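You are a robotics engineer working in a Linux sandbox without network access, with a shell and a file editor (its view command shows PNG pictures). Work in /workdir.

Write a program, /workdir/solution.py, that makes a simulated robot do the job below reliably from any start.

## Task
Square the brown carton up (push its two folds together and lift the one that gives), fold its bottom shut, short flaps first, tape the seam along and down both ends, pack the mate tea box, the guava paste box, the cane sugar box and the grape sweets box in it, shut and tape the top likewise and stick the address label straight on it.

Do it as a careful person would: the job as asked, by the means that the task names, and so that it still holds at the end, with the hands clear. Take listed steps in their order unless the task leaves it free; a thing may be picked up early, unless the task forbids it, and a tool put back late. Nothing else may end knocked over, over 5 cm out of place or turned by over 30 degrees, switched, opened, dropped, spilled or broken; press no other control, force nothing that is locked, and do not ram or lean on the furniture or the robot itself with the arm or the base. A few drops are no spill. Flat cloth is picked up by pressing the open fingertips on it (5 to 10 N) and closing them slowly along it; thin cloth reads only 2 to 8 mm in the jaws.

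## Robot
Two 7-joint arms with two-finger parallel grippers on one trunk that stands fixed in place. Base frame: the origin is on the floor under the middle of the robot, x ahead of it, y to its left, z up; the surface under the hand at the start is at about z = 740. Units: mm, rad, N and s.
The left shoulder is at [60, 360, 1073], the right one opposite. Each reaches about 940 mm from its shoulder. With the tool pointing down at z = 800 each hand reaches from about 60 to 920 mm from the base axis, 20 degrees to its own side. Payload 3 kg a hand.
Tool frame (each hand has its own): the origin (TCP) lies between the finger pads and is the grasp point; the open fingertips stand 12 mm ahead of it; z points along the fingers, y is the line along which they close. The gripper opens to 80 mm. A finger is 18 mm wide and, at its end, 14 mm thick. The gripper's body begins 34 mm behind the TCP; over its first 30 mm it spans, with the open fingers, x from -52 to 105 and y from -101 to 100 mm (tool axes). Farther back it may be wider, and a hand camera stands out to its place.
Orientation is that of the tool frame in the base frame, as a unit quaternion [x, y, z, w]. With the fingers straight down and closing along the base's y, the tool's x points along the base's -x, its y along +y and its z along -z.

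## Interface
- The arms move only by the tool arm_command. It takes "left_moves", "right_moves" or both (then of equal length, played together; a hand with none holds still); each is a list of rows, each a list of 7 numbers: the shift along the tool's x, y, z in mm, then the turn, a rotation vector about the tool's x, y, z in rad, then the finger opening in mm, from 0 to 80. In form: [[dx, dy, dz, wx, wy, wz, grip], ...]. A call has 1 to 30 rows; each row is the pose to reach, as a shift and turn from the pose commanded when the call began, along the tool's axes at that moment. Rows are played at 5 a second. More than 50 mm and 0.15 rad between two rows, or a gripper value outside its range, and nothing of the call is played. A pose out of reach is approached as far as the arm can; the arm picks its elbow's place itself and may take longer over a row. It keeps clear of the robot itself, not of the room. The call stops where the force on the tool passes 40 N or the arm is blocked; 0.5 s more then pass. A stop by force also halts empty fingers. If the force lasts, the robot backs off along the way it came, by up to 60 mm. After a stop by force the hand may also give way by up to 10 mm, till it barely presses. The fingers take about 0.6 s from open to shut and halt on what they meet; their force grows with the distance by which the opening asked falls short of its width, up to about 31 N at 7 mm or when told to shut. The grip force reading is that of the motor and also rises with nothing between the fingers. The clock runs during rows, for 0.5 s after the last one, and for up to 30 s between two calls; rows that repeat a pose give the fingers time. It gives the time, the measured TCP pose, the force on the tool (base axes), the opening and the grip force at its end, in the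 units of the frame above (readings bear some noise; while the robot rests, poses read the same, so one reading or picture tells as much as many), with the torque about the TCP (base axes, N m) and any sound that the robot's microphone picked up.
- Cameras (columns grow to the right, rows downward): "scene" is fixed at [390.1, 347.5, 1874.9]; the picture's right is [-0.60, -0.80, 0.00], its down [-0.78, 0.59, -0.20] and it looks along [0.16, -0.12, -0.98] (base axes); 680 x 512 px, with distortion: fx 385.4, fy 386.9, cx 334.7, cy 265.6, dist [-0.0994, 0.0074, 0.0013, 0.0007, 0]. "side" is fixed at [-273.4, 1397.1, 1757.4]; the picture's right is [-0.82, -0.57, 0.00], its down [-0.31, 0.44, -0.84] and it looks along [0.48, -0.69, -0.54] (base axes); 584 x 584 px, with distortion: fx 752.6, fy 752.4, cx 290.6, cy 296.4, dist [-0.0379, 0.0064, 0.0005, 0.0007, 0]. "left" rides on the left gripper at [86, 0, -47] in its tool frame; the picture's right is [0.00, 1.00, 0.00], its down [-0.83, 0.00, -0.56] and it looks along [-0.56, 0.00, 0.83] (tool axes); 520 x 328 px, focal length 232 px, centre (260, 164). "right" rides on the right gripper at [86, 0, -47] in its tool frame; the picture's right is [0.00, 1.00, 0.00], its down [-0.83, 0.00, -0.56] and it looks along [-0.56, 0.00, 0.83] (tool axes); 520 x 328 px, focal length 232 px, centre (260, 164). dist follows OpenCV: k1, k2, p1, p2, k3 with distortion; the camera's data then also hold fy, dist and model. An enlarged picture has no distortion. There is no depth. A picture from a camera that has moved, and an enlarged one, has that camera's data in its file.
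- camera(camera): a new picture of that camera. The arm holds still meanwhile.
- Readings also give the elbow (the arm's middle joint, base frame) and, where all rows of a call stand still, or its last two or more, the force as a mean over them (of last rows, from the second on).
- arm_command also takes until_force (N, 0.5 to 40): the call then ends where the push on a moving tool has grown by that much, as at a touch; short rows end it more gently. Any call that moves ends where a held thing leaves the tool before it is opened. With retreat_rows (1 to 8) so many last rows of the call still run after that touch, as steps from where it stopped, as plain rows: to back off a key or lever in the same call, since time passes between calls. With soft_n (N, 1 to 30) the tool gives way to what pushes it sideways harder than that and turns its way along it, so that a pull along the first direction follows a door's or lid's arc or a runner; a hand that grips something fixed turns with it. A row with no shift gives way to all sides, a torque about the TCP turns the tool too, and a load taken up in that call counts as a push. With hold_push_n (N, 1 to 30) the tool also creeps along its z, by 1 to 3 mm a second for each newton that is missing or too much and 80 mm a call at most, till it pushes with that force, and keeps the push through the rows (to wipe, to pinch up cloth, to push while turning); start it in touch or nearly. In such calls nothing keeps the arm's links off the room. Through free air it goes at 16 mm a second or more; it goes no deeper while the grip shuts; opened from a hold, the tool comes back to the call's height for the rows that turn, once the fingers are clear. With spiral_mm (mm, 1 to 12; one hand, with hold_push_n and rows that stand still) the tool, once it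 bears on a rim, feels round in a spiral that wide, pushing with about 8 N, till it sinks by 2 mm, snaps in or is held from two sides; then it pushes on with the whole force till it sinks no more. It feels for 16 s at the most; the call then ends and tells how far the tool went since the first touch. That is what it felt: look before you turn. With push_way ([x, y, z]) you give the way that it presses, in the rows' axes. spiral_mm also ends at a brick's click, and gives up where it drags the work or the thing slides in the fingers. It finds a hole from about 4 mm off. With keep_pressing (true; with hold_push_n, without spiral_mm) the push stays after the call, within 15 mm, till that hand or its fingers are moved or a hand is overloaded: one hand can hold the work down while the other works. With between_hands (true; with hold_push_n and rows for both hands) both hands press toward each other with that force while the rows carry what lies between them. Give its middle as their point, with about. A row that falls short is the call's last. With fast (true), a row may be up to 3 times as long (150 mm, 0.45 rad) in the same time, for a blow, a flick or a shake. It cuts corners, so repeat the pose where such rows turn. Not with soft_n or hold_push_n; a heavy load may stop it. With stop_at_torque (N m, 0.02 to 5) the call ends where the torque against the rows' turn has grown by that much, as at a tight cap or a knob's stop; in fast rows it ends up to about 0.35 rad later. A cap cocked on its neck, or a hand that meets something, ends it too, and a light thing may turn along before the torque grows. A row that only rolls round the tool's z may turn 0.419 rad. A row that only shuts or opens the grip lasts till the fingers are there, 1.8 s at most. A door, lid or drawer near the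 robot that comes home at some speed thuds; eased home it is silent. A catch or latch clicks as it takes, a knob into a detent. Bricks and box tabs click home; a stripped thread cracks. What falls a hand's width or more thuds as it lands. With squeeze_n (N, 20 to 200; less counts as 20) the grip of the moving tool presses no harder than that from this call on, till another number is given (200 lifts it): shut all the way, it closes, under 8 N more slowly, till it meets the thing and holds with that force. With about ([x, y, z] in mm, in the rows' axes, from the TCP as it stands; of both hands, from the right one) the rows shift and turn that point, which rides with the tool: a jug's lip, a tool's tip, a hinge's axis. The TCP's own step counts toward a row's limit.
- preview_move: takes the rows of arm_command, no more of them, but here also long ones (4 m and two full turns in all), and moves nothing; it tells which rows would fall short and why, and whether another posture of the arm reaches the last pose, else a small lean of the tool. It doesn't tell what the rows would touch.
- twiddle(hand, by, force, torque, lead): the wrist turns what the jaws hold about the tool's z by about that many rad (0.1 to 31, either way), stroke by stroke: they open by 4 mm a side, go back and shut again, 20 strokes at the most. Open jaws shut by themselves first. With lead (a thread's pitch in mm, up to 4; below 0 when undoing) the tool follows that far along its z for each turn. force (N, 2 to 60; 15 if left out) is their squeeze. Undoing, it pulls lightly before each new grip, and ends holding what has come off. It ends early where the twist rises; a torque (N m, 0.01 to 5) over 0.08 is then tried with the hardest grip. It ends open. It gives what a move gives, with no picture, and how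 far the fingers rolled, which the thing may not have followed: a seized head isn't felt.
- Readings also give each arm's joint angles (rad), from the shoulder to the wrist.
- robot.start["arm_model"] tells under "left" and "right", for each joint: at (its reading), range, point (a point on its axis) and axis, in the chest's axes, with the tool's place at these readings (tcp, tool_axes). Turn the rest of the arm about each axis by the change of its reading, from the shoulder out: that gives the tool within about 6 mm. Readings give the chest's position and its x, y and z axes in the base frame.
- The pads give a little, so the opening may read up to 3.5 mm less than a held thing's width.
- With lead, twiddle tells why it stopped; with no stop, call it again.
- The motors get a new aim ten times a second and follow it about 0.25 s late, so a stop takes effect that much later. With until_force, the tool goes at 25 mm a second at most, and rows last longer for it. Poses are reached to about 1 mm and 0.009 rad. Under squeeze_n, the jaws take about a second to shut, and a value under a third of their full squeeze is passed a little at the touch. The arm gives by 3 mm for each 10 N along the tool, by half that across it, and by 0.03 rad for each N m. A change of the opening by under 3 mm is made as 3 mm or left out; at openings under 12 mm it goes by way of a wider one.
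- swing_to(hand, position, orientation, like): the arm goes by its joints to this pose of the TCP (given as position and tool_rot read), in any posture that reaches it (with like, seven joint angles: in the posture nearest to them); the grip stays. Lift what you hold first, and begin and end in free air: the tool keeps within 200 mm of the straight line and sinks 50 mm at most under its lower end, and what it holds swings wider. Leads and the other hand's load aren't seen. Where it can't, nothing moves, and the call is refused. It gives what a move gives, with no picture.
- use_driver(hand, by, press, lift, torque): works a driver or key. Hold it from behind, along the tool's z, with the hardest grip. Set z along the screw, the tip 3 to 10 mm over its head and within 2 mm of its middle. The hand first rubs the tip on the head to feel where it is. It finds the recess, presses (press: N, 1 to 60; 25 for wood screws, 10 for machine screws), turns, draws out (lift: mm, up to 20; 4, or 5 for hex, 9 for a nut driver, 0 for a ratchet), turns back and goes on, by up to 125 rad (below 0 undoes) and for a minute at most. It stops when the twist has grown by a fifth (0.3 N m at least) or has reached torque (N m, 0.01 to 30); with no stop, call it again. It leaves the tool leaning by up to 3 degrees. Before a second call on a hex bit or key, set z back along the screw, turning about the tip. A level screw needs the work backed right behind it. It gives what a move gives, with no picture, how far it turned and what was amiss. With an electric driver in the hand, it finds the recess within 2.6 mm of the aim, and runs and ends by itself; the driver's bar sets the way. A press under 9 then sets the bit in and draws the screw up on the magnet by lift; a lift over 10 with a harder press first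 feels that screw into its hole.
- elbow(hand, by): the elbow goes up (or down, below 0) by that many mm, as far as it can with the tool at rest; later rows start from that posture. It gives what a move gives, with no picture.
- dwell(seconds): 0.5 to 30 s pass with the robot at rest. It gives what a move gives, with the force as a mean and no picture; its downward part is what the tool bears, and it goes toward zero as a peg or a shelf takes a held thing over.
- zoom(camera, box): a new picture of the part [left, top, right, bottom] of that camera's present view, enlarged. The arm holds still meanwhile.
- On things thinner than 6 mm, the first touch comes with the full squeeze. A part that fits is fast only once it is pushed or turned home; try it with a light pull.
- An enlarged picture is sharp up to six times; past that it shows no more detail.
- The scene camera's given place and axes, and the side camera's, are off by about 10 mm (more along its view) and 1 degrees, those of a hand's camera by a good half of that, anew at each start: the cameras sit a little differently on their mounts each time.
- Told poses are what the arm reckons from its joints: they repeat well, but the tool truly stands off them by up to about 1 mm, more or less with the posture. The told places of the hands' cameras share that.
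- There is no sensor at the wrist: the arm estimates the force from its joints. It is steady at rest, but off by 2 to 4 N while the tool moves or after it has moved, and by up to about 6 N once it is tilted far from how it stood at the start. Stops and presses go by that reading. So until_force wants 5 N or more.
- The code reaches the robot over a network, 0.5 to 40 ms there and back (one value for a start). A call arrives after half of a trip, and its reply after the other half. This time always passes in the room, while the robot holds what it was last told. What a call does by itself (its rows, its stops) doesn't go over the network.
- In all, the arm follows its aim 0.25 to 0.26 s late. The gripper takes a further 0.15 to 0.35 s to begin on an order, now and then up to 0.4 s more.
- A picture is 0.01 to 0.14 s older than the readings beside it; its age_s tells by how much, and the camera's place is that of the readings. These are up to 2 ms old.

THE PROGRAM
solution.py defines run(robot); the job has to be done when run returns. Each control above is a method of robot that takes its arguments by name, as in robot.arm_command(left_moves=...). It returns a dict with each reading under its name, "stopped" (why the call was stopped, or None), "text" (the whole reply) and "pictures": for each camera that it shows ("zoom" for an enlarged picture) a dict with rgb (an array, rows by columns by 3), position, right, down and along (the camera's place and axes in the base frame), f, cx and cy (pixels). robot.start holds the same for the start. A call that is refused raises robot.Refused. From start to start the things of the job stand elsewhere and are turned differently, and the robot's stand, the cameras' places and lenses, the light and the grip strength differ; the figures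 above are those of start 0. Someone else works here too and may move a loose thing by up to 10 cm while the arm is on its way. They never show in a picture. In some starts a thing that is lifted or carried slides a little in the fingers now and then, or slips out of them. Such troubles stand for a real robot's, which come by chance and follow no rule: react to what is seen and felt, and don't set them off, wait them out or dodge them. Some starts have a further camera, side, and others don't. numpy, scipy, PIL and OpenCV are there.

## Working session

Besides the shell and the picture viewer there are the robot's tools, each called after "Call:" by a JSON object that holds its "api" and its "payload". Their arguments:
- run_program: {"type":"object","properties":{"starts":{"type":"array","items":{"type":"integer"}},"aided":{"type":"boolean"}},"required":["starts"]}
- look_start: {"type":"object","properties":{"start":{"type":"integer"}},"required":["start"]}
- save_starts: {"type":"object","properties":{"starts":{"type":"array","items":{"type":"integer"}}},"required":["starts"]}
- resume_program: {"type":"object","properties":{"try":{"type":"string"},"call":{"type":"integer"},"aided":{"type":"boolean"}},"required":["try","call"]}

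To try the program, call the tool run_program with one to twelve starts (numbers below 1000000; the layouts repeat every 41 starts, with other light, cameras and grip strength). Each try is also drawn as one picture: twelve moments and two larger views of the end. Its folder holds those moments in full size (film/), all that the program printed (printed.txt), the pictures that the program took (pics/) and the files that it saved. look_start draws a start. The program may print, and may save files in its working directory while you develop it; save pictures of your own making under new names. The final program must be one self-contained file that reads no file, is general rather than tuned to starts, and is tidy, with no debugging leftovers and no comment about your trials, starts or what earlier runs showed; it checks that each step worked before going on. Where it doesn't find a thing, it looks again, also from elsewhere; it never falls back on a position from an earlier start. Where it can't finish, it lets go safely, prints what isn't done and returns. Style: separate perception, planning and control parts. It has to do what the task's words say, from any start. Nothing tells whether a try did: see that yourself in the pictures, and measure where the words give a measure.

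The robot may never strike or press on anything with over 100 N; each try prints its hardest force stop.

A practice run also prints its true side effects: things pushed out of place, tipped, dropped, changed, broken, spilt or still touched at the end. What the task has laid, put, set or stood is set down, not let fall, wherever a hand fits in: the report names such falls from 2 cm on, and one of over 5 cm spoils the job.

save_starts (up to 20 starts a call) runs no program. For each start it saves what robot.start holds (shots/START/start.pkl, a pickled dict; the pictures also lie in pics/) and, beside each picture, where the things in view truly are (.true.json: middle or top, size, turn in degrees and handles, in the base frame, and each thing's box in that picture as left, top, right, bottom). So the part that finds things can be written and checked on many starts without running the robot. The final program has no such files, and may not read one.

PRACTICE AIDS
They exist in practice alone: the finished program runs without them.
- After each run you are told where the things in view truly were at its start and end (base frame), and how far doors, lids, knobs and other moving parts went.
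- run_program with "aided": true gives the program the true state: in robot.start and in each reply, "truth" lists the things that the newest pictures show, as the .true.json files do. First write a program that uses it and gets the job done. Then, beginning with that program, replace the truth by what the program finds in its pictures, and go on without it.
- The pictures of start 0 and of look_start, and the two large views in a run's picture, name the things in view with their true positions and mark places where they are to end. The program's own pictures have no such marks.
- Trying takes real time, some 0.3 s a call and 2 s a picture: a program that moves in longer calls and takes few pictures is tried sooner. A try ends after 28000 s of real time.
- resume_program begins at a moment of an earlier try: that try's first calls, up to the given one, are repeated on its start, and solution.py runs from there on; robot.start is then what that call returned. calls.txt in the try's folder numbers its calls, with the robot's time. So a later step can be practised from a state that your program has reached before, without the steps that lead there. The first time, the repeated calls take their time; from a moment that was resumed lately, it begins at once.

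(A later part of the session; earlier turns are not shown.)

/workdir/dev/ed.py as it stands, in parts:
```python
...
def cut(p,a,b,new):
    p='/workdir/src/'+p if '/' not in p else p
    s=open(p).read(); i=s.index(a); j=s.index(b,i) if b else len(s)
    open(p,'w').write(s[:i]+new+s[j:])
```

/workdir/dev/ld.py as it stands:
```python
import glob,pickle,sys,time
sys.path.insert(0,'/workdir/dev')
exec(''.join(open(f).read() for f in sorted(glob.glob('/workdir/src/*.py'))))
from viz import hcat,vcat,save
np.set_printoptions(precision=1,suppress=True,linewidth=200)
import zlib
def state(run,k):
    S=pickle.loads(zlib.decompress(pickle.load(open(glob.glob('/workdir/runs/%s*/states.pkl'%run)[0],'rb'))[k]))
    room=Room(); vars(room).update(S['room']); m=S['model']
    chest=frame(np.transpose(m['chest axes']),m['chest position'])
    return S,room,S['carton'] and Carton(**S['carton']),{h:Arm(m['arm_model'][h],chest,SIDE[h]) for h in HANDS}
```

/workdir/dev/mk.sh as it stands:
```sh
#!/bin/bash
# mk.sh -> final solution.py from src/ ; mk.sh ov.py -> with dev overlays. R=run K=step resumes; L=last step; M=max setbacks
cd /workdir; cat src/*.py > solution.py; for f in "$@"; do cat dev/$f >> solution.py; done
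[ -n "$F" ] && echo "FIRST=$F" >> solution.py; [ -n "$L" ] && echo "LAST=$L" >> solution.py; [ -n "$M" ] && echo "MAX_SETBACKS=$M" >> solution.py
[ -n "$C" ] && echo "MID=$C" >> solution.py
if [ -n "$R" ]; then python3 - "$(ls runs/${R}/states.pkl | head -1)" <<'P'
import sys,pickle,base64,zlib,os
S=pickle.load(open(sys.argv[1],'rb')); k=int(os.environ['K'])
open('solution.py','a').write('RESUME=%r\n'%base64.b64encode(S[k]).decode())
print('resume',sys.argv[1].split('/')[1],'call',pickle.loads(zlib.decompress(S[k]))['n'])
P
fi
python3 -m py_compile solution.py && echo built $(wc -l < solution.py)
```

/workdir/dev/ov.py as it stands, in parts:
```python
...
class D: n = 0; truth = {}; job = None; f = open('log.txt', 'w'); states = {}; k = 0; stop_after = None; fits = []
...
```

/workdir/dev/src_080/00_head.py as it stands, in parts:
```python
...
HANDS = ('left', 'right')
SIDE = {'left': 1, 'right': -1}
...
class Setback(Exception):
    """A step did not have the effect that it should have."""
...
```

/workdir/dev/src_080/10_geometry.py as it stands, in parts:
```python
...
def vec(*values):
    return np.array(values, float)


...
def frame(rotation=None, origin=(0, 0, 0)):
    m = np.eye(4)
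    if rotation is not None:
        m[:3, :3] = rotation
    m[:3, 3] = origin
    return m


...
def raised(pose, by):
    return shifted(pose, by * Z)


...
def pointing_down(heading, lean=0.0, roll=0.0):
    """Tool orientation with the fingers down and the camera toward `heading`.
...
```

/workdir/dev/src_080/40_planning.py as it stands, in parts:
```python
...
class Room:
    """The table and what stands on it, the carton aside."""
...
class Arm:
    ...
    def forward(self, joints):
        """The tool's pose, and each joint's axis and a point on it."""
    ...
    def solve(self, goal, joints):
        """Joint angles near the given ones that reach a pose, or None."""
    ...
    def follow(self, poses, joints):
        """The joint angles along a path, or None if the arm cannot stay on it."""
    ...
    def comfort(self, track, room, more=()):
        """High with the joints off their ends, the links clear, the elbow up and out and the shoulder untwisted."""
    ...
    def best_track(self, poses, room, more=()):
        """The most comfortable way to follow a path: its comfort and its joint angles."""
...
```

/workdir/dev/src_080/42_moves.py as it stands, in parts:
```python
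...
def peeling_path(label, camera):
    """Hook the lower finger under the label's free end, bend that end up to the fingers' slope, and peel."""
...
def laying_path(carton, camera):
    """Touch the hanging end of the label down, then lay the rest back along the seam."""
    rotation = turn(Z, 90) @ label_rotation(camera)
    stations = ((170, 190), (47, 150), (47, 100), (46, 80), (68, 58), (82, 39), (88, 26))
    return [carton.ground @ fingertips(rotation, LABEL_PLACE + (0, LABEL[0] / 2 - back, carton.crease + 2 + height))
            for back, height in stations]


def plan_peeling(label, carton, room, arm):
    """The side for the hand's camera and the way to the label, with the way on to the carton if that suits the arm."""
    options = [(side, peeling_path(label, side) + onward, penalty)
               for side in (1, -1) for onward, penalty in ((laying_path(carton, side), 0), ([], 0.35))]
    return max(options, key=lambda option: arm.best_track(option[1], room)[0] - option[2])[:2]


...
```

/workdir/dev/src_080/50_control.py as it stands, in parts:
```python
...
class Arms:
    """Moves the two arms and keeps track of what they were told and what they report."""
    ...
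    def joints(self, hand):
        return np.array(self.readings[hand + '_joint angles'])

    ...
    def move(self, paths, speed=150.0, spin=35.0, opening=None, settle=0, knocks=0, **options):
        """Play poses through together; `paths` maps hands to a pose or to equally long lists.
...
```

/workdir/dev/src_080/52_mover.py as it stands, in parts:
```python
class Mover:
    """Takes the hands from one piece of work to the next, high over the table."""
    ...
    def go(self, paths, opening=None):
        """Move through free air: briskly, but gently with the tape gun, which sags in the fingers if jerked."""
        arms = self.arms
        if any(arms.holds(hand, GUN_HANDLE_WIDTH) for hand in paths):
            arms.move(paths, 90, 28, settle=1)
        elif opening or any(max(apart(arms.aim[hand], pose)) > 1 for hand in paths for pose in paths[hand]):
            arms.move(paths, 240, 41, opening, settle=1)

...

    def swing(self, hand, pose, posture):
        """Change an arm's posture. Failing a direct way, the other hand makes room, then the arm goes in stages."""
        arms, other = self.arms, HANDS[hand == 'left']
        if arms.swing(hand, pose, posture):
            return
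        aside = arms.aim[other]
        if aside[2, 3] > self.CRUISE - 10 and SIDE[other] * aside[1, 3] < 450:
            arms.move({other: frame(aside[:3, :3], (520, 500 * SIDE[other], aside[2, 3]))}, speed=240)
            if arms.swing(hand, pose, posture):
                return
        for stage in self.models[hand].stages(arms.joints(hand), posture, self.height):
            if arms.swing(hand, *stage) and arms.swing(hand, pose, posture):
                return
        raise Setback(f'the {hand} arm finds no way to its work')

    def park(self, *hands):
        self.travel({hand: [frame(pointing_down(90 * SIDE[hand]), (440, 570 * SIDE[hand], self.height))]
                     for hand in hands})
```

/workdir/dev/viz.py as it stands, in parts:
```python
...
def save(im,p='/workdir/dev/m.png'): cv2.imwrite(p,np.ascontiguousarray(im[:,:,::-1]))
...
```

```bash
cd /workdir; cat src/40_planning.py; sed -n 250,470p src/42_moves.py
```

```text
# ======================================================================== planning

def hand_points(poses, opening):
    points = np.vstack([outline(finger_shape(opening), 4), outline(hand_body_shape(), 7)])
    return np.vstack([carry(pose, points) for pose in poses])


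class Room:
    """The table and what stands on it, the carton aside."""

    CELL = 5.0

    def __init__(self):
        self.things = {}
        self.top = self.relief = None

    def shapes(self, without=()):
        return [prism for name, pose in self.things.items() if name not in without
                for prism in placed(pose, own_shape(name))]

    def _cells(self, image, points):
        return lookup(image.astype(np.float32), (points[:, 1::-1] - AREA[::-1, 0]) / self.CELL)

    def on_table(self, points):
        return self._cells(self.top, points) > 0.5

    def gaps(self, points, without=(), more=()):
        gaps = distance_to(self.shapes(without) + list(more), points)
        if self.relief is not None:
            relief = self._cells(cv2.dilate(self.relief, np.ones((3, 3))), points)
            gaps = np.minimum(gaps, np.where(relief > 1, 0.6 * (points[:, 2] - TABLE - relief), np.inf))
        return gaps

    def clearance(self, points, without=(), more=()):
        return self.gaps(points, without, more).min()


def densified(poses, step=70.0, angle=25.0):
    dense = [poses[0]]
    for a, b in zip(poses, poses[1:]):
        count = int(np.max(apart(a, b) / vec(step, angle))) + 1
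        dense += [blend(a, b, (i + 1) / count) for i in range(count)]
    return dense


class Arm:
    """The kinematics of one arm."""

    # Postures to begin a search from: fingers down, toward the other hand, and ahead in two ways.
    SEEDS = ((0.2, 0.3, 0, 1.9, 0, 1), (0.4, 0.4, -0.3, 2.1, 1.4, 1.3),
             (1.1, 0.6, 0, 2.1, -2, 1.4), (0.4, 0, 0.1, 2.5, -2.6, 1))

    def __init__(self, model, chest, side):
        self.side = side
        self.at, self.limits = np.array(model['at']), np.array(model['range'])
        self.points = carry(chest, model['point'])
        self.axes = np.array([chest[:3, :3] @ unit(axis) for axis in model['axis']])
        self.tool = chest @ frame(Rotation.from_matrix(np.transpose(model['tool_axes'])).as_matrix(), model['tcp'])

    def forward(self, joints):
        """The tool's pose, and each joint's axis and a point on it."""
        rotation, offset = np.eye(3), np.zeros(3)
        axes, points = np.empty((2, 7, 3))
        for i, angle in enumerate(joints - self.at):
            axes[i], points[i] = rotation @ self.axes[i], rotation @ self.points[i] + offset
            rotation = rotation @ cv2.Rodrigues(self.axes[i] * angle)[0]
            offset = points[i] - rotation @ self.points[i]
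        return frame(rotation, offset) @ self.tool, axes, points

    def inward(self, pose):
        """The level direction from a pose toward the shoulder."""
        return unit((self.points[0] - pose[:3, 3]) * (1, 1, 0))

    def solve(self, goal, joints):
        """Joint angles near the given ones that reach a pose, or None."""
        middle, half = self.limits.mean(1), np.ptp(self.limits, axis=1) / 2
        for step in range(50):
            tool, axes, points = self.forward(joints)
            error = np.r_[(goal[:3, 3] - tool[:3, 3]) / 300, cv2.Rodrigues(goal[:3, :3] @ tool[:3, :3].T)[0].ravel()]
            if step > 3 and np.abs(error).max() < 0.003:
                return joints
            jacobian = np.vstack([np.cross(axes, tool[:3, 3] - points).T / 300, axes.T])
            used = (joints - middle) / half
            freedom = jacobian.T * np.clip(8 * (1 - np.abs(used)), 0.03, 1)[:, None]
            undo = freedom @ np.linalg.inv(jacobian @ freedom + 5e-4 * np.eye(6))
            ease = -0.12 * used ** 7 * (step < 25)
            change = undo @ (error - jacobian @ ease) + ease
            joints = np.clip(joints + change * min(1, 0.4 / (np.abs(change).max() + 1e-9)), *self.limits.T)
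        return None

    def follow(self, poses, joints):
        """The joint angles along a path, or None if the arm cannot stay on it."""
        track = []
        for pose in densified(poses):
            joints = self.solve(pose, joints)
            if joints is None or track and np.abs(joints - track[-1]).max() > 1.2:
                return None
            track.append(joints)
        return np.array(track)

    def arc(self, ends, postures):
        """The poses between two ends as the joints turn evenly, in postures near the given ones; [] if there are none."""
        first, last = (self.solve(pose, joints) for pose, joints in zip(ends, postures))
        if first is None or last is None:
            return []
        count = 2 + int(np.abs(last - first).max() / 0.35)
        return [ends[0], *(self.forward(joints)[0] for joints in np.linspace(first, last, count + 1)[1:-1]), ends[1]]

    def stages(self, joints, posture, height):
        """Poses and postures on the way between two postures, with the tool kept up to a height."""
        for between in np.linspace(joints, posture, 5)[1:-1]:
            pose = self.forward(between)[0]
            pose = at_height(pose, max(pose[2, 3], height))
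            between = self.solve(pose, between)
            if between is not None:
                yield pose, between

    def link_gap(self, track, room, more=()):
        """How far the links keep off the room; at the wrist the forearm bulges to the inner side."""
        links = []
        for joints in track:
            _, axes, points = self.forward(joints)
            elbow, wrist, last = points[[3, 5, 6]]
            bulge = wrist - 75 * self.side * axes[5]
            links += [elbow, (elbow + wrist) / 2, wrist, last, bulge, bulge + (elbow - bulge) / 4]
        links = np.array(links)
        return min(room.clearance(links, more=more), links[:, 2].min() - TABLE) - 55

    def comfort(self, track, room, more=()):
        """High with the joints off their ends, the links clear, the elbow up and out and the shoulder untwisted."""
        if track is None:
            return -np.inf
        spare = min((track - self.limits[:, 0]).min(), (self.limits[:, 1] - track).min(), track[:, 3].min() - 0.5)
        elbow = np.array([self.forward(joints)[2][3] for joints in track])
        return (min(spare, 0.3) + min(self.link_gap(track, room, more), 25) / 100 + (elbow[:, 2].min() - 1300) / 2000
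                + min((self.side * elbow[:, 1]).min() - 250, 0) / 700 + min(1.3 - np.abs(track[:, [0, 2]]).max(), 0) / 4)

    def best_track(self, poses, room, more=()):
        """The most comfortable way to follow a path: its comfort and its joint angles."""
        starts = []
        for seed, roll in itertools.product(self.SEEDS, (-2.4, -0.8, 0.8)):
            joints = self.solve(poses[0], vec(*seed, roll))
            if joints is not None and all(np.abs(joints - other).max() > 0.5 for other in starts):
                starts.append(joints)
        tracks = [self.follow(poses, joints) for joints in starts] + [None]
        return max(((self.comfort(track, room, more), track) for track in tracks), key=lambda pair: pair[0])


def fingertips(rotation, point):
    """The tool pose that has the middle of its fingertips at a point."""
    return frame(rotation, point - TIP * rotation[:, 2])


def touching(rotation, point, normal, opening, gap=0.0):
    """The tool pose whose fingertips stand over a point and, with their nearest corner, at its plane."""
    half = opening / 2 + FINGER[1]
    nearest = np.min(corners((FINGER[0], 2 * half, 0)) @ rotation.T @ normal)
    return fingertips(rotation, point + normal * (gap - nearest))


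def watching(hand, x, y, z):
    """A pose from which a hand's camera looks at a place from that hand's own side."""
    return frame(pointing_down(90 * SIDE[hand], -4), (x - 20, y + 190 * SIDE[hand], z))


def survey_poses(hand):
    stations = ((540, 340, 180, -10), (600, 400, 90, -15), (640, 300, 20, -20), (600, 320, 90, -40), (580, 200, 90, -4))
    return [frame(pointing_down(SIDE[hand] * heading, lean), (x, SIDE[hand] * y, 1130)) for x, y, heading, lean in stations]


    end = goal.frame @ frame(turn(Y, 180))
    frames = [blend(carton.frame, end, share) for share in np.linspace(0, 1, 10)]
    return [raised(pose, TABLE + 14 - carry(pose, own)[:, 2].min()) for pose in frames] + [end], goal


PACKING_LEAN = 26.0              # lets the hand's camera pass over the near wall


def box_grasps(name, pose, rolls=(0,)):
    """The grasps across a box, with the hand leaning away from its camera.

    A hand that is rolled to one side reaches farther; the box then comes round between the closing fingers.
    """
    top, fingers = BOXES[name][1][2] / 2, outline(finger_shape(80), 2)
    grasps = [pose @ planar(0, 0, heading) @ frame(pointing_down(0, -lean, roll), (6, 0, top - 3 - abs(roll) / 3))
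              for roll in rolls for lean in (PACKING_LEAN, 18) for heading in (0, 180)]
    return [raised(grasp, max(TABLE + 2 - carry(grasp, fingers)[:, 2].min(), 0)) for grasp in grasps]


def picking_gap(name, grasp, room, carton):
    return room.clearance(hand_points([raised(grasp, rise) for rise in (0, 55, 110)], 80), [name], carton.bulk())


def plan_box_pick(name, box, room, carton, arm, failed=()):
    """The way to a box, and on into the carton if that needs no change of posture; None without room or reach."""
    def rated(grasp):
        pick = [raised(grasp, 55), grasp]
        onward = [at_height(grasp, carton.crease + 150), *reaching_path(carton, 0, TABLE + 50)[::4]]
        gap = picking_gap(name, grasp, room, carton)
        merit = min(gap, 6) / 10 + 2 * grasp[2, 2] - sum(max(apart(grasp, other)) < 5 for other in failed)
        for path, penalty in ((pick + onward, 0), (pick, 0.8)) if gap > 0 else ():
            comfort, track = arm.best_track(path, room, carton.shape())
            links = -np.inf if track is None else arm.link_gap(track[:2], room, carton.shape())
            if links > -5:
                yield merit + comfort + min(links, 15) / 40 - penalty, path

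    for roll in (0, 8, 16, 24):
        options = [option for grasp in box_grasps(name, box, {roll, -roll}) for option in rated(grasp)]
        if options:
            return max(options, key=lambda option: option[0])[1]
    return None


def lies_flat(box):
    return abs(box[2, 2]) > 0.9


def height_of(name, box):
    return np.abs(box[2, :3]) @ BOXES[name][1]


def box_shifts(name, room, carton, arm):
    """The shifts over the table, shortest first, that take a box to a place where it can be grasped."""
    box = room.things[name]
    rim = outline(placed(box, own_shape(name)), 8)
    flat = box if lies_flat(box) else planar(*box[:2, 3], azimuth(box[:3, 2]) + 90, TABLE + BOXES[name][1][2] / 2)
    for shift in sorted(grid(range(-160, 161, 20), range(-160, 161, 20), [0]), key=np.linalg.norm)[1:]:
        gaps = [room.clearance(rim + share * shift, [name], carton.shape()) for share in np.linspace(0, 1, 9)]
        goal = shifted(flat, shift)
        if (min(gaps) > min(gaps[0] - 1, 4) and room.on_table(rim + 1.2 * shift).all()
                and max(picking_gap(name, grasp, room, carton) for grasp in box_grasps(name, goal)) > 15
                and plan_box_pick(name, goal, room, carton, arm)):
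            yield shift


def box_pushes(name, room, carton, arm):
    """Ways in which fingertips can make a box fit to be grasped: the normal of the face touched, and their points.

    A box that stands on a narrow face is tipped over, if there is room for that; else it is dragged by its top.
    """
    box, thickness = room.things[name], BOXES[name][1][2]
    height = height_of(name, box)
    top = box[:3, 3] + height / 2 * Z
    for ahead in () if lies_flat(box) else sorted((box[:3, 2], -box[:3, 2]), key=lambda way: way @ (top - (600, 350, 0))):
        edge, axis = top - height * Z + thickness / 2 * ahead, np.cross(Z, ahead)
        fallen = (outline(placed(box, own_shape(name)), 8) - edge) @ turn(axis, 90).T + edge
        if room.clearance(fallen, [name], carton.shape()) > 3 and room.on_table(fallen).all():
            arc = [edge + turn(axis, angle) @ ((height - 9) * Z - thickness * ahead) for angle in range(0, 61, 15)]
            yield -ahead, [arc[0] - 8 * ahead] + arc
    for shift in itertools.islice(box_shifts(name, room, carton, arm), 3):
        yield Z, [top + 4 * Z, top - 2 * Z, top - 2 * Z + shift]


def plan_box_push(name, room, carton, arm):
    """The way of the shut hand for the first push that it has room and reach for."""
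    for normal, points in box_pushes(name, room, carton, arm):
        for lean, heading in itertools.product((0, -15, 15, -30, 30, 45), range(0, 360, 30)):
            poses = [touching(pointing_down(heading, lean), point, normal, 0) for point in points]
            path = [raised(poses[0], 45), *poses, raised(poses[-1], 50)]
            swept = hand_points(densified([raised(poses[0], 120)] + path, 40), 0)
            if (room.clearance(swept, [name], carton.bulk()) > 4 and (normal @ Z or lean == 0)
                    and arm.best_track(path, room, carton.shape())[0] > 0):
                return path
    raise Setback(f'there is no way to get at the {name}')


def box_in_hand(box, grasp):
    """How a box sits in the hand once its sides lie flat against the pads."""
    seen = inverse(grasp) @ box
    across = seen[:3, 1] * np.sign(seen[1, 1])
    return frame(cv2.Rodrigues(np.cross(across, Y))[0]) @ seen


def inside_pose(carton, roll, z):
    """The hand in the carton, which its body all but fills; each degree of roll swings the fingers 1 mm along y."""
    rotation = turn(X, -roll) @ pointing_down(0, -PACKING_LEAN)
    return carton.ground @ planar(0, 0, 180) @ frame(rotation, (18, 67 * rotation[1, 2], z))


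def reaching_path(carton, roll, z):
    """The hand's way down into the carton, to a height or till its camera nears the flap."""
    stations = ((0, carton.crease + 150), (0, carton.crease + 60), (0, max(carton.crease - 6, z + 25)),
                (roll, z + 20), (roll, max(z, TABLE + 41)))
    return [inside_pose(carton, *station) for station in stations]


def packing_path(carton, name, in_hand, roll, floor):
    """The way down that leaves a box standing at the height `floor`."""
    lowest = carry(inside_pose(carton, roll, 0) @ in_hand, corners(BOXES[name][1]))[:, 2].min()
    return reaching_path(carton, roll, floor - lowest)


def nudging_path(carton, end):
    """The shut fingers go down beside a box; opening, they will slide it to that end of the carton."""
    stations = ((-9 * end, TABLE + 85), (-9 * end, TABLE + 75), (-9 * end, TABLE + 45), (0, TABLE + 41))
    return [inside_pose(carton, *station) for station in stations]


def peering_pose(carton, z):
    """The left hand's camera straight over the carton."""
    return carton.ground @ frame(pointing_down(90, -20), (0, -62, z))


LABEL_PITCH = 52.0               # how far the fingers that take the label point down
LABEL_BITE = 11.0
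LABEL_OPENING = 30


def label_rotation(camera):
    """Fingers ahead along x and down, one above the other, with the camera to the left (1) or right (-1)."""
    return turn(Y, LABEL_PITCH) @ np.c_[camera * Y, camera * Z, X]


def peeling_path(label, camera):
    """Hook the lower finger under the label's free end, bend that end up to the fingers' slope, and peel."""
    rotation, third = label_rotation(camera), LABEL[0] / 3
    ahead, up = rotation[:, 2], camera * rotation[:, 1]
    end = vec(-LABEL[0] / 2, 0, 0)
    hook = end + LABEL_BITE * ahead + (LABEL_OPENING / 2 - 4) * up
    pinch = end + third * X - (third - LABEL_BITE) * ahead
    points = [hook - 60 * ahead, hook - 25 * ahead, hook, pinch, pinch + (0, 0, 40), pinch + (-10, 0, 135)]
    return [label @ fingertips(rotation, point) for point in points]


LABEL_PLACE = vec(-32, 0, 0)     # the label's middle on the carton's top


def laying_path(carton, camera):
    """Touch the hanging end of the label down, then lay the rest back along the seam."""
    rotation = turn(Z, 90) @ label_rotation(camera)
    stations = ((170, 190), (47, 150), (47, 100), (46, 80), (68, 58), (82, 39), (88, 26))
    return [carton.ground @ fingertips(rotation, LABEL_PLACE + (0, LABEL[0] / 2 - back, carton.crease + 2 + height))
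            for back, height in stations]


def plan_peeling(label, carton, room, arm):
    """The side for the hand's camera and the way to the label, with the way on to the carton if that suits the arm."""
    options = [(side, peeling_path(label, side) + onward, penalty)
               for side in (1, -1) for onward, penalty in ((laying_path(carton, side), 0), ([], 0.35))]
    return max(options, key=lambda option: arm.best_track(option[1], room)[0] - option[2])[:2]


def taping_yaw(y):
    """How a carton at this y has to be turned for the right arm to reach both of its ends with the gun."""
    return (y - 25) / 9


def can_tape(carton, arm):
    return arm.best_track(taping_course(carton), Room())[1] is not None


DRIFT = vec(4, 1, -2.5)          # how far a carton may wander from its spot while it is shut


def in_reach(spot, arms):
    """Whether, with some to spare, the left arm gets behind the far flap at a spot and the right one can tape there."""
    spread = standing_carton(*spot, True, (-60, -60, 0, 0))
    behind = arms['left'].best_track([long_flap_poses(spread, -60, 25)['left']], Room())[1]
    return behind is not None and all(can_tape(standing_carton(*place, False), arms['right'])
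                                      for place in (spot, spot + DRIFT))


def plan_spot(room, arms):
    """Where the carton stands for the work: in easy reach, and out of the way of all that is picked up."""
    picks = [[hand_points([grasp], 80) for grasp in box_grasps(name, room.things[name])] for name in BOXES]
    picks.append([hand_points([gun_grasp(room.things['gun'], room)], 50)])

    def merit(spot):
        carton = standing_carton(*spot, True, (-55, -55, 0, 0))
        bulk = carton.bulk()
        feet = carry(carton.ground, grid((-HALF_SHORT - 8, HALF_SHORT), (-HALF_LONG, HALF_LONG), (0,)))
        gaps = [room.clearance(outline(carton.shape(), 12)), room.clearance(hand_points([long_flap_poses(carton, -60, 8)['left']], 80))]
        gaps += [max(distance_to(bulk, points).min() for points in options) for options in picks]
        return (np.minimum(gaps, 25).sum() + 3 * np.minimum(gaps, 8).sum() - 300 * np.sum(~room.on_table(feet))
                - abs(spot[0] - 575) / 4 - abs(spot[1] - 15) / 8)

    spots = [vec(x, y, taping_yaw(y)) for x in range(545, 666, 15) for y in range(-75, 61, 15)]
    spots.sort(key=merit, reverse=True)
    return next((spot for spot in spots if in_reach(spot, arms)), spots[0])
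```

```bash
cd /workdir; cat > /tmp/t.py <<'P'
exec(open('/workdir/dev/ld.py').read())
S,room,carton,arms=state('081_start173',16); arm=arms['right']; label=room.things['label']
print(arm.limits.T)
for side in (1,-1):
    for onward in (laying_path(carton,side),[]):
        c,t=arm.best_track(peeling_path(label,side)+onward,room)
        print(side,len(onward),'%.2f'%c,None if t is None else (t[0],t[3],t[7],t[-1]))
    c,t=arm.best_track(laying_path(carton,side),room); print('  lay','%.2f'%c,t[0],t[-1])
P
python3 /tmp/t.py; grep -h "peel_label/travel\|peel_label.*swing\|lay_label/travel" runs/08[01]_*/log.txt | grep " R\[" | awk '{print}' | sed -E 's/.*s (\S+) (R\[[^]]*\]).*(q\[[^]]*\]).*/\1 \2 \3/' | awk 'NR%4==2 || NR%4==0' | head -50; python3 - <<'P'
from PIL import Image; import glob
fs=sorted(glob.glob('/workdir/runs/081_start174/v1[01]*_red.jpg')); print(fs)
ims=[Image.open(f) for f in fs[:2]]
o=Image.new('RGB',(1040,328))
for i,m in enumerate(ims): o.paste(m,(520*i,0))
o.resize((1560,492)).save('/tmp/a.png')
P
```

```text
[[-2.9 -1.7 -2.9  0.1 -2.9 -0.6 -3.6]
 [ 2.9  1.7  2.9  3.   2.9  3.1  2.1]]
1 7 -inf None
peel_label/travel R[ 690 -438  868] q[ 0.5  0.6 -0.6  2.1  1.8  0.4 -0.3]
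lay_label/travel R[ 610  -76 1063] q[ 1.   0.2 -0.7  2.   0.9  1.  -0.2]
peel_label/travel R[ 510 -551  868] q[ 0.2  0.2 -0.5  2.4  2.4  0.2 -0.8]
lay_label/travel R[ 522 -176 1062] q[ 0.4 -0.2 -0.1  2.4  0.8  0.8 -0.2]
peel_label/travel R[ 492 -470  868] q[ 0.2  0.1 -0.4  2.5  2.6  0.2 -1.1]
lay_label/travel R[ 541 -106 1062] q[ 0.3 -0.1  0.1  2.3  0.9  0.9 -0.2]
peel_label/travel R[ 629 -464  868] q[-0.2  0.4 -0.   2.1 -2.2  0.1  0.8]
lay_label/travel R[ 535 -120 1064] q[ 0.7 -0.1 -0.4  2.3  0.8  0.8 -3.3]
peel_label/travel R[ 641 -491  868] q[ 0.1  0.5 -0.2  2.1  2.3  0.  -0.6]
lay_label/travel R[ 540 -109 1062] q[ 1.2 -0.1 -0.9  2.3  0.7  0.8 -0.1]
peel_label/travel R[ 461 -401  868] q[-0.1  0.   0.   2.7  2.6  0.2 -1.2]
lay_label/travel R[ 552  -80 1062] q[ 0.1 -0.   0.3  2.2  0.8  0.9 -0.2]
peel_label/travel R[ 561 -416  868] q[ 0.8  0.4 -0.7  2.3  2.6  0.1 -0.7]
lay_label/travel R[ 607  -93 1062] q[ 0.3  0.1  0.   2.   0.8  0.9 -0.2]
peel_label/travel R[ 480 -370  868] q[ 1.7  0.7 -1.4  2.7  2.4  0.5 -0.1]
lay_label/travel R[ 545  -97 1063] q[ 0.4 -0.1 -0.   2.2  0.8  0.9 -0.2]
peel_label/travel R[ 525 -442  868] q[ 0.4  0.2 -0.5  2.4  2.6  0.2 -1. ]
lay_label/travel R[ 610 -105 1062] q[ 0.2  0.1  0.1  2.   0.8  1.  -0.2]
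peel_label/travel R[ 520 -340  868] q[-1.6 -0.6  1.8  2.6  2.3  0.5 -0.2]
lay_label/travel R[ 518  -70 1062] q[-0.5 -0.1  0.9  2.3  1.   0.9 -0.2]
peel_label/travel R[ 418 -370  868] q[-1.2 -0.6  1.6  2.9  2.6  0.4 -0.4]
lay_label/travel R[ 548  -68 1062] q[-0.2 -0.   0.6  2.2  0.8  0.9 -0.2]
peel_label/travel R[ 582 -372  868] q[ 0.6  0.3 -0.6  2.3  2.5  0.1 -0.8]
lay_label/travel R[ 562  -96 1062] q[ 1.  -0.  -0.6  2.2  0.8  0.9 -0.2]
peel_label/travel R[ 576 -519  868] q[ 0.4  0.4 -0.6  2.2  2.6  0.1 -0.7]
lay_label/travel R[ 538 -109 1062] q[ 0.3 -0.1  0.   2.3  0.9  0.9 -0.2]
peel_label/travel R[ 601 -347  867] q[ 0.3  0.3 -0.4  2.3 -2.   0.1  0.8]
lay_label/travel R[ 562  -97 1062] q[ 0.2 -0.   0.1  2.2  0.8  0.9 -3.3]
peel_label/travel R[ 426 -372  868] q[-1.3 -0.7  1.7  2.8  2.5  0.4 -0.1]
lay_label/travel R[ 545 -100 1062] q[-0.2 -0.1  0.5  2.2  0.9  0.9 -0.2]
peel_label/travel R[ 581 -471  868] q[ 0.   0.3 -0.1  2.3  2.3  0.1 -0.8]
lay_label/travel R[ 552 -123 1062] q[ 0.3 -0.1  0.   2.3  0.8  0.9 -0.2]
peel_label/travel R[ 596 -512  868] q[ 0.1  0.4 -0.3  2.2  2.4  0.1 -0.7]
lay_label/travel R[ 503 -187 1062] q[ 0.9 -0.4 -0.6  2.5  0.6  0.7  0. ]
peel_label/travel R[ 481 -421  868] q[ 1.4 -0.5 -1.8  2.6 -2.6  0.3 -2.8]
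peel_label/travel R[ 531 -586  868] q[-0.2  0.3 -0.3  2.4  1.5  0.6 -0.7]
lay_label/travel R[ 537 -130 1062] q[ 0.2 -0.1  0.1  2.3  0.9  0.9 -0.2]
peel_label/travel R[ 444 -369  868] q[ 0.1 -0.  -0.1  2.7 -2.5  0.3  1.1]
lay_label/travel R[ 543 -107 1063] q[ 0.2 -0.1  0.1  2.3  0.9  0.9 -3.3]
peel_label/travel R[ 582 -453  868] q[-0.3  0.3  0.   2.3 -2.2  0.2  0.8]
lay_label/travel R[ 537 -123 1063] q[ 0.2 -0.1  0.1  2.3  0.9  0.9 -3.3]
peel_label/travel R[ 581 -373  868] q[ 0.6  0.3 -0.5  2.3  2.6  0.1 -0.8]
lay_label/travel R[ 561  -94 1062] q[ 0.8 -0.  -0.4  2.2  0.8  0.9 -0.2]
peel_label/travel R[ 602 -490  869] q[ 0.5  0.4 -0.7  2.3  1.9  0.5 -0.5]
lay_label/travel R[ 606  -99 1062] q[ 0.9  0.1 -0.7  2.   0.9  1.  -0.2]
['/workdir/runs/081_start174/v113_red.jpg', '/workdir/runs/081_start174/v117_red.jpg']Traceback (most recent call last):
  File "/tmp/t.py", line 7, in <module>
    print(side,len(onward),'%.2f'%c,None if t is None else (t[0],t[3],t[7],t[-1]))
                                                                      ~^^^
IndexError: index 7 is out of bounds for axis 0 with size 7
```

View /tmp/a.png

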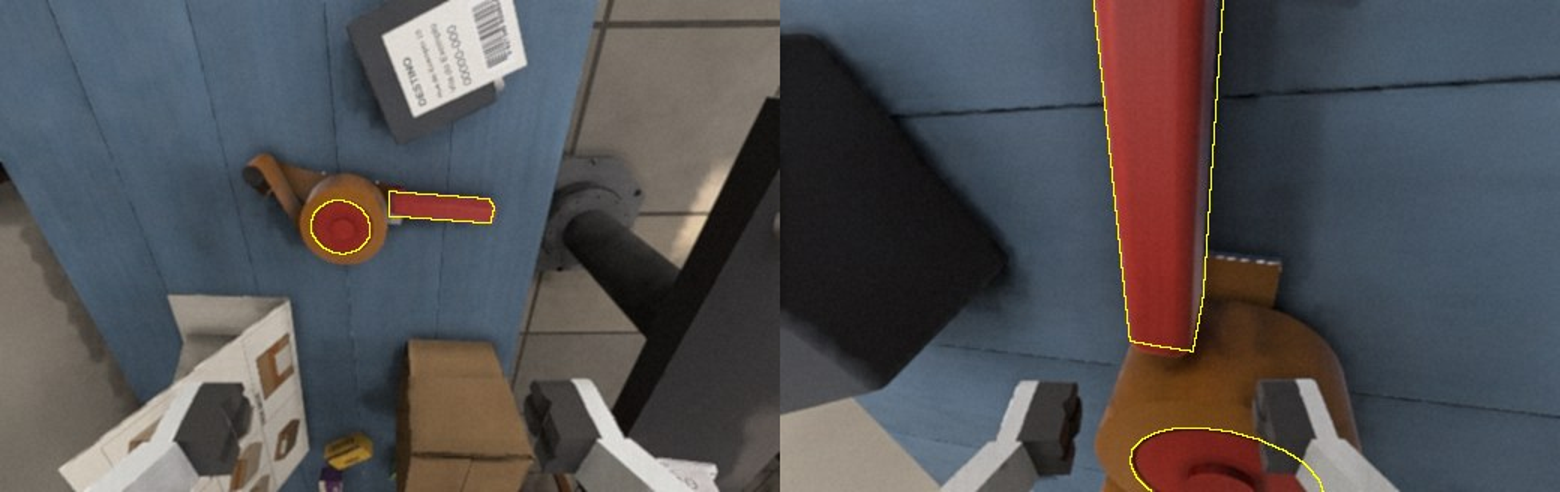

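```bash
cd /workdir; cat > /tmp/t.py <<'P'
exec(open('/workdir/dev/ld.py').read())
S,room,carton,arms=state('081_start173',16); arm=arms['right']; label=room.things['label']
for side in (1,-1):
    for onward in (laying_path(carton,side),[]):
        c,t=arm.best_track(peeling_path(label,side)+onward,room)
        print(side,len(onward),'%.2f'%c,None if t is None else (t[0],t[3],t[6],t[-1]))
    c,t=arm.best_track(laying_path(carton,side),room); print('  lay','%.2f'%c,t[0],t[-1])
side,path=plan_peeling(label,carton,room,arm); print(side,len(path))
t=arm.follow(path[:6]+[raised(path[5],100)],vec(1.4,-0.5,-1.8,2.6,-2.6,0.3,-2.8)); print(t)
P
python3 /tmp/t.py; grep -E "^(47[0-9]|48[0-4]) " runs/081_start173/calls.txt | cut -c1-200 | head; sed -n 1,3p runs/081_start173/calls.txt; grep -E "#(480|484) " runs/081_start173/log.txt | cut -c150-500
```

```text
1 7 -inf None
1 0 0.40 (array([ 0.2,  0.1, -0.3,  2.6,  2.7,  0.2, -1.2]), array([ 0.5,  0.3, -0.5,  2.5,  2.6,  0.2, -1. ]), array([ 0.7, -0.2, -0.7,  2.5,  2. , -0.1, -0.5]), array([ 0.7, -0.2, -0.7,  2.5,  2. , -0.1, -0.5]))
  lay 0.57 [ 0.4 -0.1 -0.   2.3  0.8  0.9 -0.2] [ 0.4  0.3  0.1  2.2  1.2  0.6 -0.5]
-1 7 -0.28 (array([ 1.6,  0.8, -1.4,  2.7,  2.3,  0.7, -3.4]), array([ 1.4,  1. , -1.3,  2.6,  2.3,  0.8, -3.2]), array([ 1.8,  0.9, -1.8,  2.7,  1.8,  0.8, -2.9]), array([ 1.8,  1.4, -1.5,  2.2,  2.1,  1.7, -3.5]))
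-1 0 0.31 (array([ 1.4, -0.5, -1.8,  2.6, -2.6,  0.2,  0.4]), array([ 1.6, -0.7, -2. ,  2.5, -2.5,  0.4,  0.2]), array([ 0.6, -0.1, -1. ,  2.5, -2.1, -0.2,  0.1]), array([ 0.6, -0.1, -1. ,  2.5, -2.1, -0.2,  0.1]))
  lay 0.41 [ 0.2 -0.1  0.2  2.3  0.9  0.9 -3.3] [ 0.   0.4  0.6  2.2  1.   0.4 -3.5]
1 6
[[ 1.4 -0.5 -1.8  2.6 -2.5  0.3 -2.8]
 [ 1.6 -0.7 -2.   2.6 -2.5  0.3 -2.9]
 [ 1.6 -0.8 -2.1  2.5 -2.5  0.4 -2.9]
 [ 1.6 -0.7 -2.   2.5 -2.5  0.3 -3. ]
 [ 1.5 -0.5 -1.9  2.5 -2.4  0.2 -3. ]
 [ 1.3 -0.3 -1.7  2.5 -2.2  0.1 -3. ]
 [ 0.7 -0.1 -1.   2.5 -2.3 -0.2 -2.8]
 [-0.1 -0.1 -0.2  2.4 -2.6 -0.3 -2.3]
 [-0.4 -0.2  0.1  2.3 -2.7 -0.5 -2.2]]
470 762.2 s arm_command
471 762.2 s camera
472 763.2 s arm_command
473 765.9 s arm_command
474 767.9 s arm_command
475 772.4 s arm_command
476 772.4 s camera
477 774.5 s arm_command
478 776.3 s arm_command
479 777.8 s arm_command
1 1.6 s arm_command
2 3.4 s arm_command
3 3.5 s camera
 hand out of reach, approached as far as the arm can: row 1 (row 1: joint 5, 6 at its end (1 is at the shoulder); short by 15.0 mm and 0.0 rad)
d out of reach, approached as far as the arm can: row 1 (row 1: joint 5, 6 at its end (1 is at the shoulder); short by 22.0 mm and 0.0 rad)
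```

```bash
cd /workdir; cat > /tmp/e.py <<'P'
exec(open('/workdir/dev/ed.py').read())
cut('52_mover.py','    def swing(self, hand, pose, posture):','    def park','''    def swing(self, hand, pose, posture):
        """Change an arm's posture. Failing a direct way, the other hand makes room, then the arm goes in stages."""
        def in_stages():
            stages = self.models[hand].stages(arms.joints(hand), posture, self.height)
            return any(arms.swing(hand, *stage) and arms.swing(hand, pose, posture) for stage in stages)

        arms, other = self.arms, HANDS[hand == 'left']
        if arms.swing(hand, pose, posture):
            return
        aside = arms.aim[other]
        if aside[2, 3] > self.CRUISE - 10 and SIDE[other] * aside[1, 3] < 450:
            arms.move({other: frame(aside[:3, :3], (520, 500 * SIDE[other], aside[2, 3]))}, speed=240)
            if arms.swing(hand, pose, posture):
                return
        if not in_stages():
            self.unwind(hand)
            if not (arms.swing(hand, pose, posture) or in_stages()):
                raise Setback(f'the {hand} arm finds no way to its work')

    def unwind(self, hand):
        """Get an arm out of a cramped posture: its hand turns downward, whichever way round eases the joints most."""
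        def ease(goal):
            track = model.follow([self.arms.aim[hand], goal], self.arms.joints(hand))
            return -np.inf if track is None else model.comfort(track[-1:], self.room) - abs(track[-1, 4]) / 4

        model, place = self.models[hand], (580, 340 * SIDE[hand], self.height + 30)
        with suppress(Shortfall):
            self.go({hand: [max((frame(pointing_down(heading), place) for heading in range(0, 360, 45)), key=ease)]})

''')
P
python3 /tmp/e.py; R=081_start173 K=16 M=6 dev/mk.sh ov.py; cat > /tmp/t.py <<'P'
exec(open('/workdir/dev/ld.py').read())
S,room,carton,arms=state('081_start173',16); arm=arms['right']; label=room.things['label']
side,path=plan_peeling(label,carton,room,arm)
start=raised(path[5],100); q=arm.solve(start,vec(-0.4,-0.2,0.1,2.3,-2.7,-0.5,-2.2)); print(q)
for h in range(0,360,45):
    t=arm.follow([start,frame(pointing_down(h),(580,-340,1160))],q); print(h,None if t is None else (t[-1],arm.comfort(t[-1:],room)))
P
python3 /tmp/t.py
```

```text
resume 081_start173 call 462
built 2556
[-0.5 -0.2  0.2  2.3 -2.6 -0.5 -2.3]
0 None
45 None
90 None
135 None
180 None
225 None
270 None
315 None
```

```bash
cd /workdir; for r in runs/08[01]_*; do awk '/^== 16/{f=1} f' $r/log.txt | awk '/peel_label\/grip/{g=1} g&&/lay_label\/travel L/{exit} g' | grep -E "swing|REFUSED|rise" | sed -E 's/ F\[[^]]*\]//; s/\|.*rt=[0-9]+//' | cut -c1-140 | sed "s|^|${r#runs/} |"; done | head -70; grep -c REFUSED runs/08[01]_*/log.txt | awk -F: '{s+=$2} END{print s}'
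```

```text
080_start26 #472 775s travel/rise R[ 721 -429 1167] w0  
080_start28 #606 982s travel/rise R[ 543 -557 1167] w0  
080_start29 #510 817s travel/rise R[ 525 -472 1167] w0  
080_start35 #513 807s travel/rise R[ 660 -476 1168] w0  
080_start37 #600 931s travel/rise R[ 673 -496 1166] w0  
080_start38 #486 799s travel/rise R[ 494 -396 1167] w0  
080_start40 #494 798s travel/rise R[ 594 -421 1080] w0  
080_start40 #494 REFUSED swing_to it found no way there; nothing moved
080_start40 #495 800s swing/swing swing_to R[ 699 -392 1143] w0 q[-0.7  0.1  0.8  2.   2.2 -0.1 -0.8]  
080_start40 #495 REFUSED swing_to it found no way there; nothing moved
080_start40 #496 801s swing/swing swing_to R[ 743 -275 1204] w0 q[-0.4  0.1  0.6  1.9  1.7  0.3 -0.6]  
080_start40 #497 803s swing/swing swing_to R[ 607  -93 1167] w0 q[ 0.3  0.  -0.   1.9  0.7  1.1 -0. ]  
080_start41 #480 806s travel/rise R[ 513 -370 1167] w0  
080_start41 #480 REFUSED swing_to it found no way there; nothing moved
080_start41 #481 807s swing/swing swing_to R[ 541 -359 1130] w0 q[ 1.9  0.8 -2.1  2.3  0.8  1.3  0.7]  
080_start41 #482 812s swing/swing swing_to R[ 545  -97 1167] w0 q[ 0.4 -0.2 -0.1  2.1  0.7  1.1  0. ]  
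080_start47 #555 902s travel/rise R[ 558 -444 1167] w0  
080_start68 #494 807s travel/rise R[ 551 -338 1167] w0  
080_start77 #520 817s travel/rise R[ 450 -373 1168] w0  
081_start165 #508 834s travel/rise R[ 614 -373 1167] w0  
081_start166 #510 836s travel/rise R[ 607 -531 1079] w0  
081_start166 #510 REFUSED swing_to it found no way there; nothing moved
081_start166 #511 837s swing/swing swing_to R[ 694 -475 1144] w0 q[-0.6  0.1  0.6  1.9  2.2 -0.1 -0.8]  
081_start166 #511 REFUSED swing_to it found no way there; nothing moved
081_start166 #512 838s swing/swing swing_to R[ 726 -331 1202] w0 q[-0.6  0.   0.7  2.   1.7  0.2 -0.5]  
081_start166 #513 841s swing/swing swing_to R[ 538 -109 1166] w0 q[ 0.3 -0.2 -0.   2.2  0.7  1.   0. ]  
081_start167 #483 780s travel/rise R[ 630 -361 1166] w0  
081_start167 #484 784s swing/swing swing_to R[ 561  -97 1167] w0 q[ 0.2 -0.1  0.1  2.   0.7  1.1 -3.2]  
081_start168 #518 838s travel/rise R[ 458 -379 1167] w0  
081_start169 #474 769s travel/rise R[ 614 -470 1167] w0  
081_start171 #487 789s travel/rise R[ 628 -518 1167] w0  
081_start173 #477 774s travel/rise R[ 513 -421 1079] w0  
081_start173 #477 REFUSED swing_to it found no way there; nothing moved
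081_start173 #477 REFUSED swing_to it found no way there; nothing moved
081_start173 #477 REFUSED swing_to it found no way there; nothing moved
081_start173 #477 REFUSED swing_to it found no way there; nothing moved
081_start173 #480 779s stand_back/rise R[ 513 -421 1129] w0   right hand out of reach, approached as far as the arm can: row 1 (row 1: joint 5, 6 at its 
081_start173 #484 783s travel/rise R[ 514 -421 1133] w0   right hand out of reach, approached as far as the arm can: row 1 (row 1: joint 5, 6 at its end 
081_start173 #484 REFUSED swing_to it found no way there; nothing moved
081_start173 #485 785s travel/swing L[ 520  501 1131] w80 q[-0.7 -0.3  0.4  2.2  0.   1.2 -1.9]  
081_start173 #485 REFUSED swing_to it found no way there; nothing moved
081_start173 #485 REFUSED swing_to it found no way there; nothing moved
081_start173 #485 REFUSED swing_to it found no way there; nothing moved
081_start173 #485 REFUSED swing_to it found no way there; nothing moved
081_start173 #491 792s travel/rise R[ 513 -421 1144] w0   right hand out of reach, approached as far as the arm can: row 1 (row 1: joint 5, 6 at its end 
081_start173 #491 REFUSED swing_to it found no way there; nothing moved
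081_start173 #492 794s travel/swing L[ 520  499 1131] w80 q[-0.7 -0.3  0.4  2.2  0.   1.2 -1.9]  
081_start173 #492 REFUSED swing_to it found no way there; nothing moved
081_start173 #492 REFUSED swing_to it found no way there; nothing moved
081_start173 #492 REFUSED swing_to it found no way there; nothing moved
081_start173 #492 REFUSED swing_to it found no way there; nothing moved
081_start173 #498 801s travel/rise R[ 513 -420 1156] w0   right hand out of reach, approached as far as the arm can: row 1 (row 1: joint 5, 6 at its end 
081_start173 #498 REFUSED swing_to it found no way there; nothing moved
081_start173 #499 803s travel/swing L[ 520  501 1131] w80 q[-0.7 -0.3  0.4  2.2  0.   1.2 -1.9]  
081_start173 #499 REFUSED swing_to it found no way there; nothing moved
081_start173 #499 REFUSED swing_to it found no way there; nothing moved
081_start173 #499 REFUSED swing_to it found no way there; nothing moved
081_start173 #499 REFUSED swing_to it found no way there; nothing moved
081_start173 #505 809s travel/rise R[ 513 -420 1167] w0   right hand out of reach, approached as far as the arm can: row 1 (row 1: joint 5, 6 at its end 
081_start173 #505 REFUSED swing_to it found no way there; nothing moved
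081_start173 #506 812s travel/swing L[ 520  499 1132] w80 q[-0.7 -0.3  0.4  2.2  0.1  1.2 -1.9]  
081_start173 #506 REFUSED swing_to it found no way there; nothing moved
081_start173 #506 REFUSED swing_to it found no way there; nothing moved
081_start173 #506 REFUSED swing_to it found no way there; nothing moved
081_start173 #506 REFUSED swing_to it found no way there; nothing moved
081_start173 #511 REFUSED swing_to it found no way there; nothing moved
081_start173 #512 821s travel/swing L[ 520  499 1131] w80 q[-0.7 -0.3  0.4  2.2  0.1  1.2 -1.9]  
081_start173 #512 REFUSED swing_to it found no way there; nothing moved
081_start173 #512 REFUSED swing_to it found no way there; nothing moved
081_start173 #512 REFUSED swing_to it found no way there; nothing moved
77
```

```bash
cd /workdir; cat > dev/e4.py <<'P'
def run(robot):
    S = pickle.loads(zlib.decompress(base64.b64decode(RESUME))); robot.start.update(S['model'])
    D.model = S['model']; arms = Arms(robot); room = Room(); vars(room).update(S['room']); mover = Mover(arms, room); m = mover.models['right']
    arms.opening['right'] = 0.0
    q = arms.joints('right'); qT = vec(0.4, -0.1, 0, 2.1, 0.7, 1.1, 0); print('q', q.round(2).tolist())
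    def attempt(tag, q1):
        pose = m.forward(q1)[0]; ok = arms.swing('right', pose, q1); print(tag, np.round(q1, 2).tolist(), pose[:3, 3].round(), ok, arms.joints('right').round(2).tolist()); return ok
    for pose, b in m.stages(q, qT, 1130): print('stage', pose[:3, 3].round(), b.round(2).tolist())
    for k in range(12):
        q = arms.joints('right')
        if attempt('goal', qT): break
        for f in (0.5, 0.25, 0.12):
            if attempt('f%.2f' % f, q + f * (qT - q)): break
        else:
            for tag, q1 in (('q6', np.r_[q[:5], 0.5, q[6]]), ('q6s', np.r_[q[:5], 0.1, q[6]])):
                if attempt(tag, q1): break
            else: break
P
R=081_start173 K=16 dev/mk.sh ov.py e4.py
```

```text
resume 081_start173 call 462
built 2572
```

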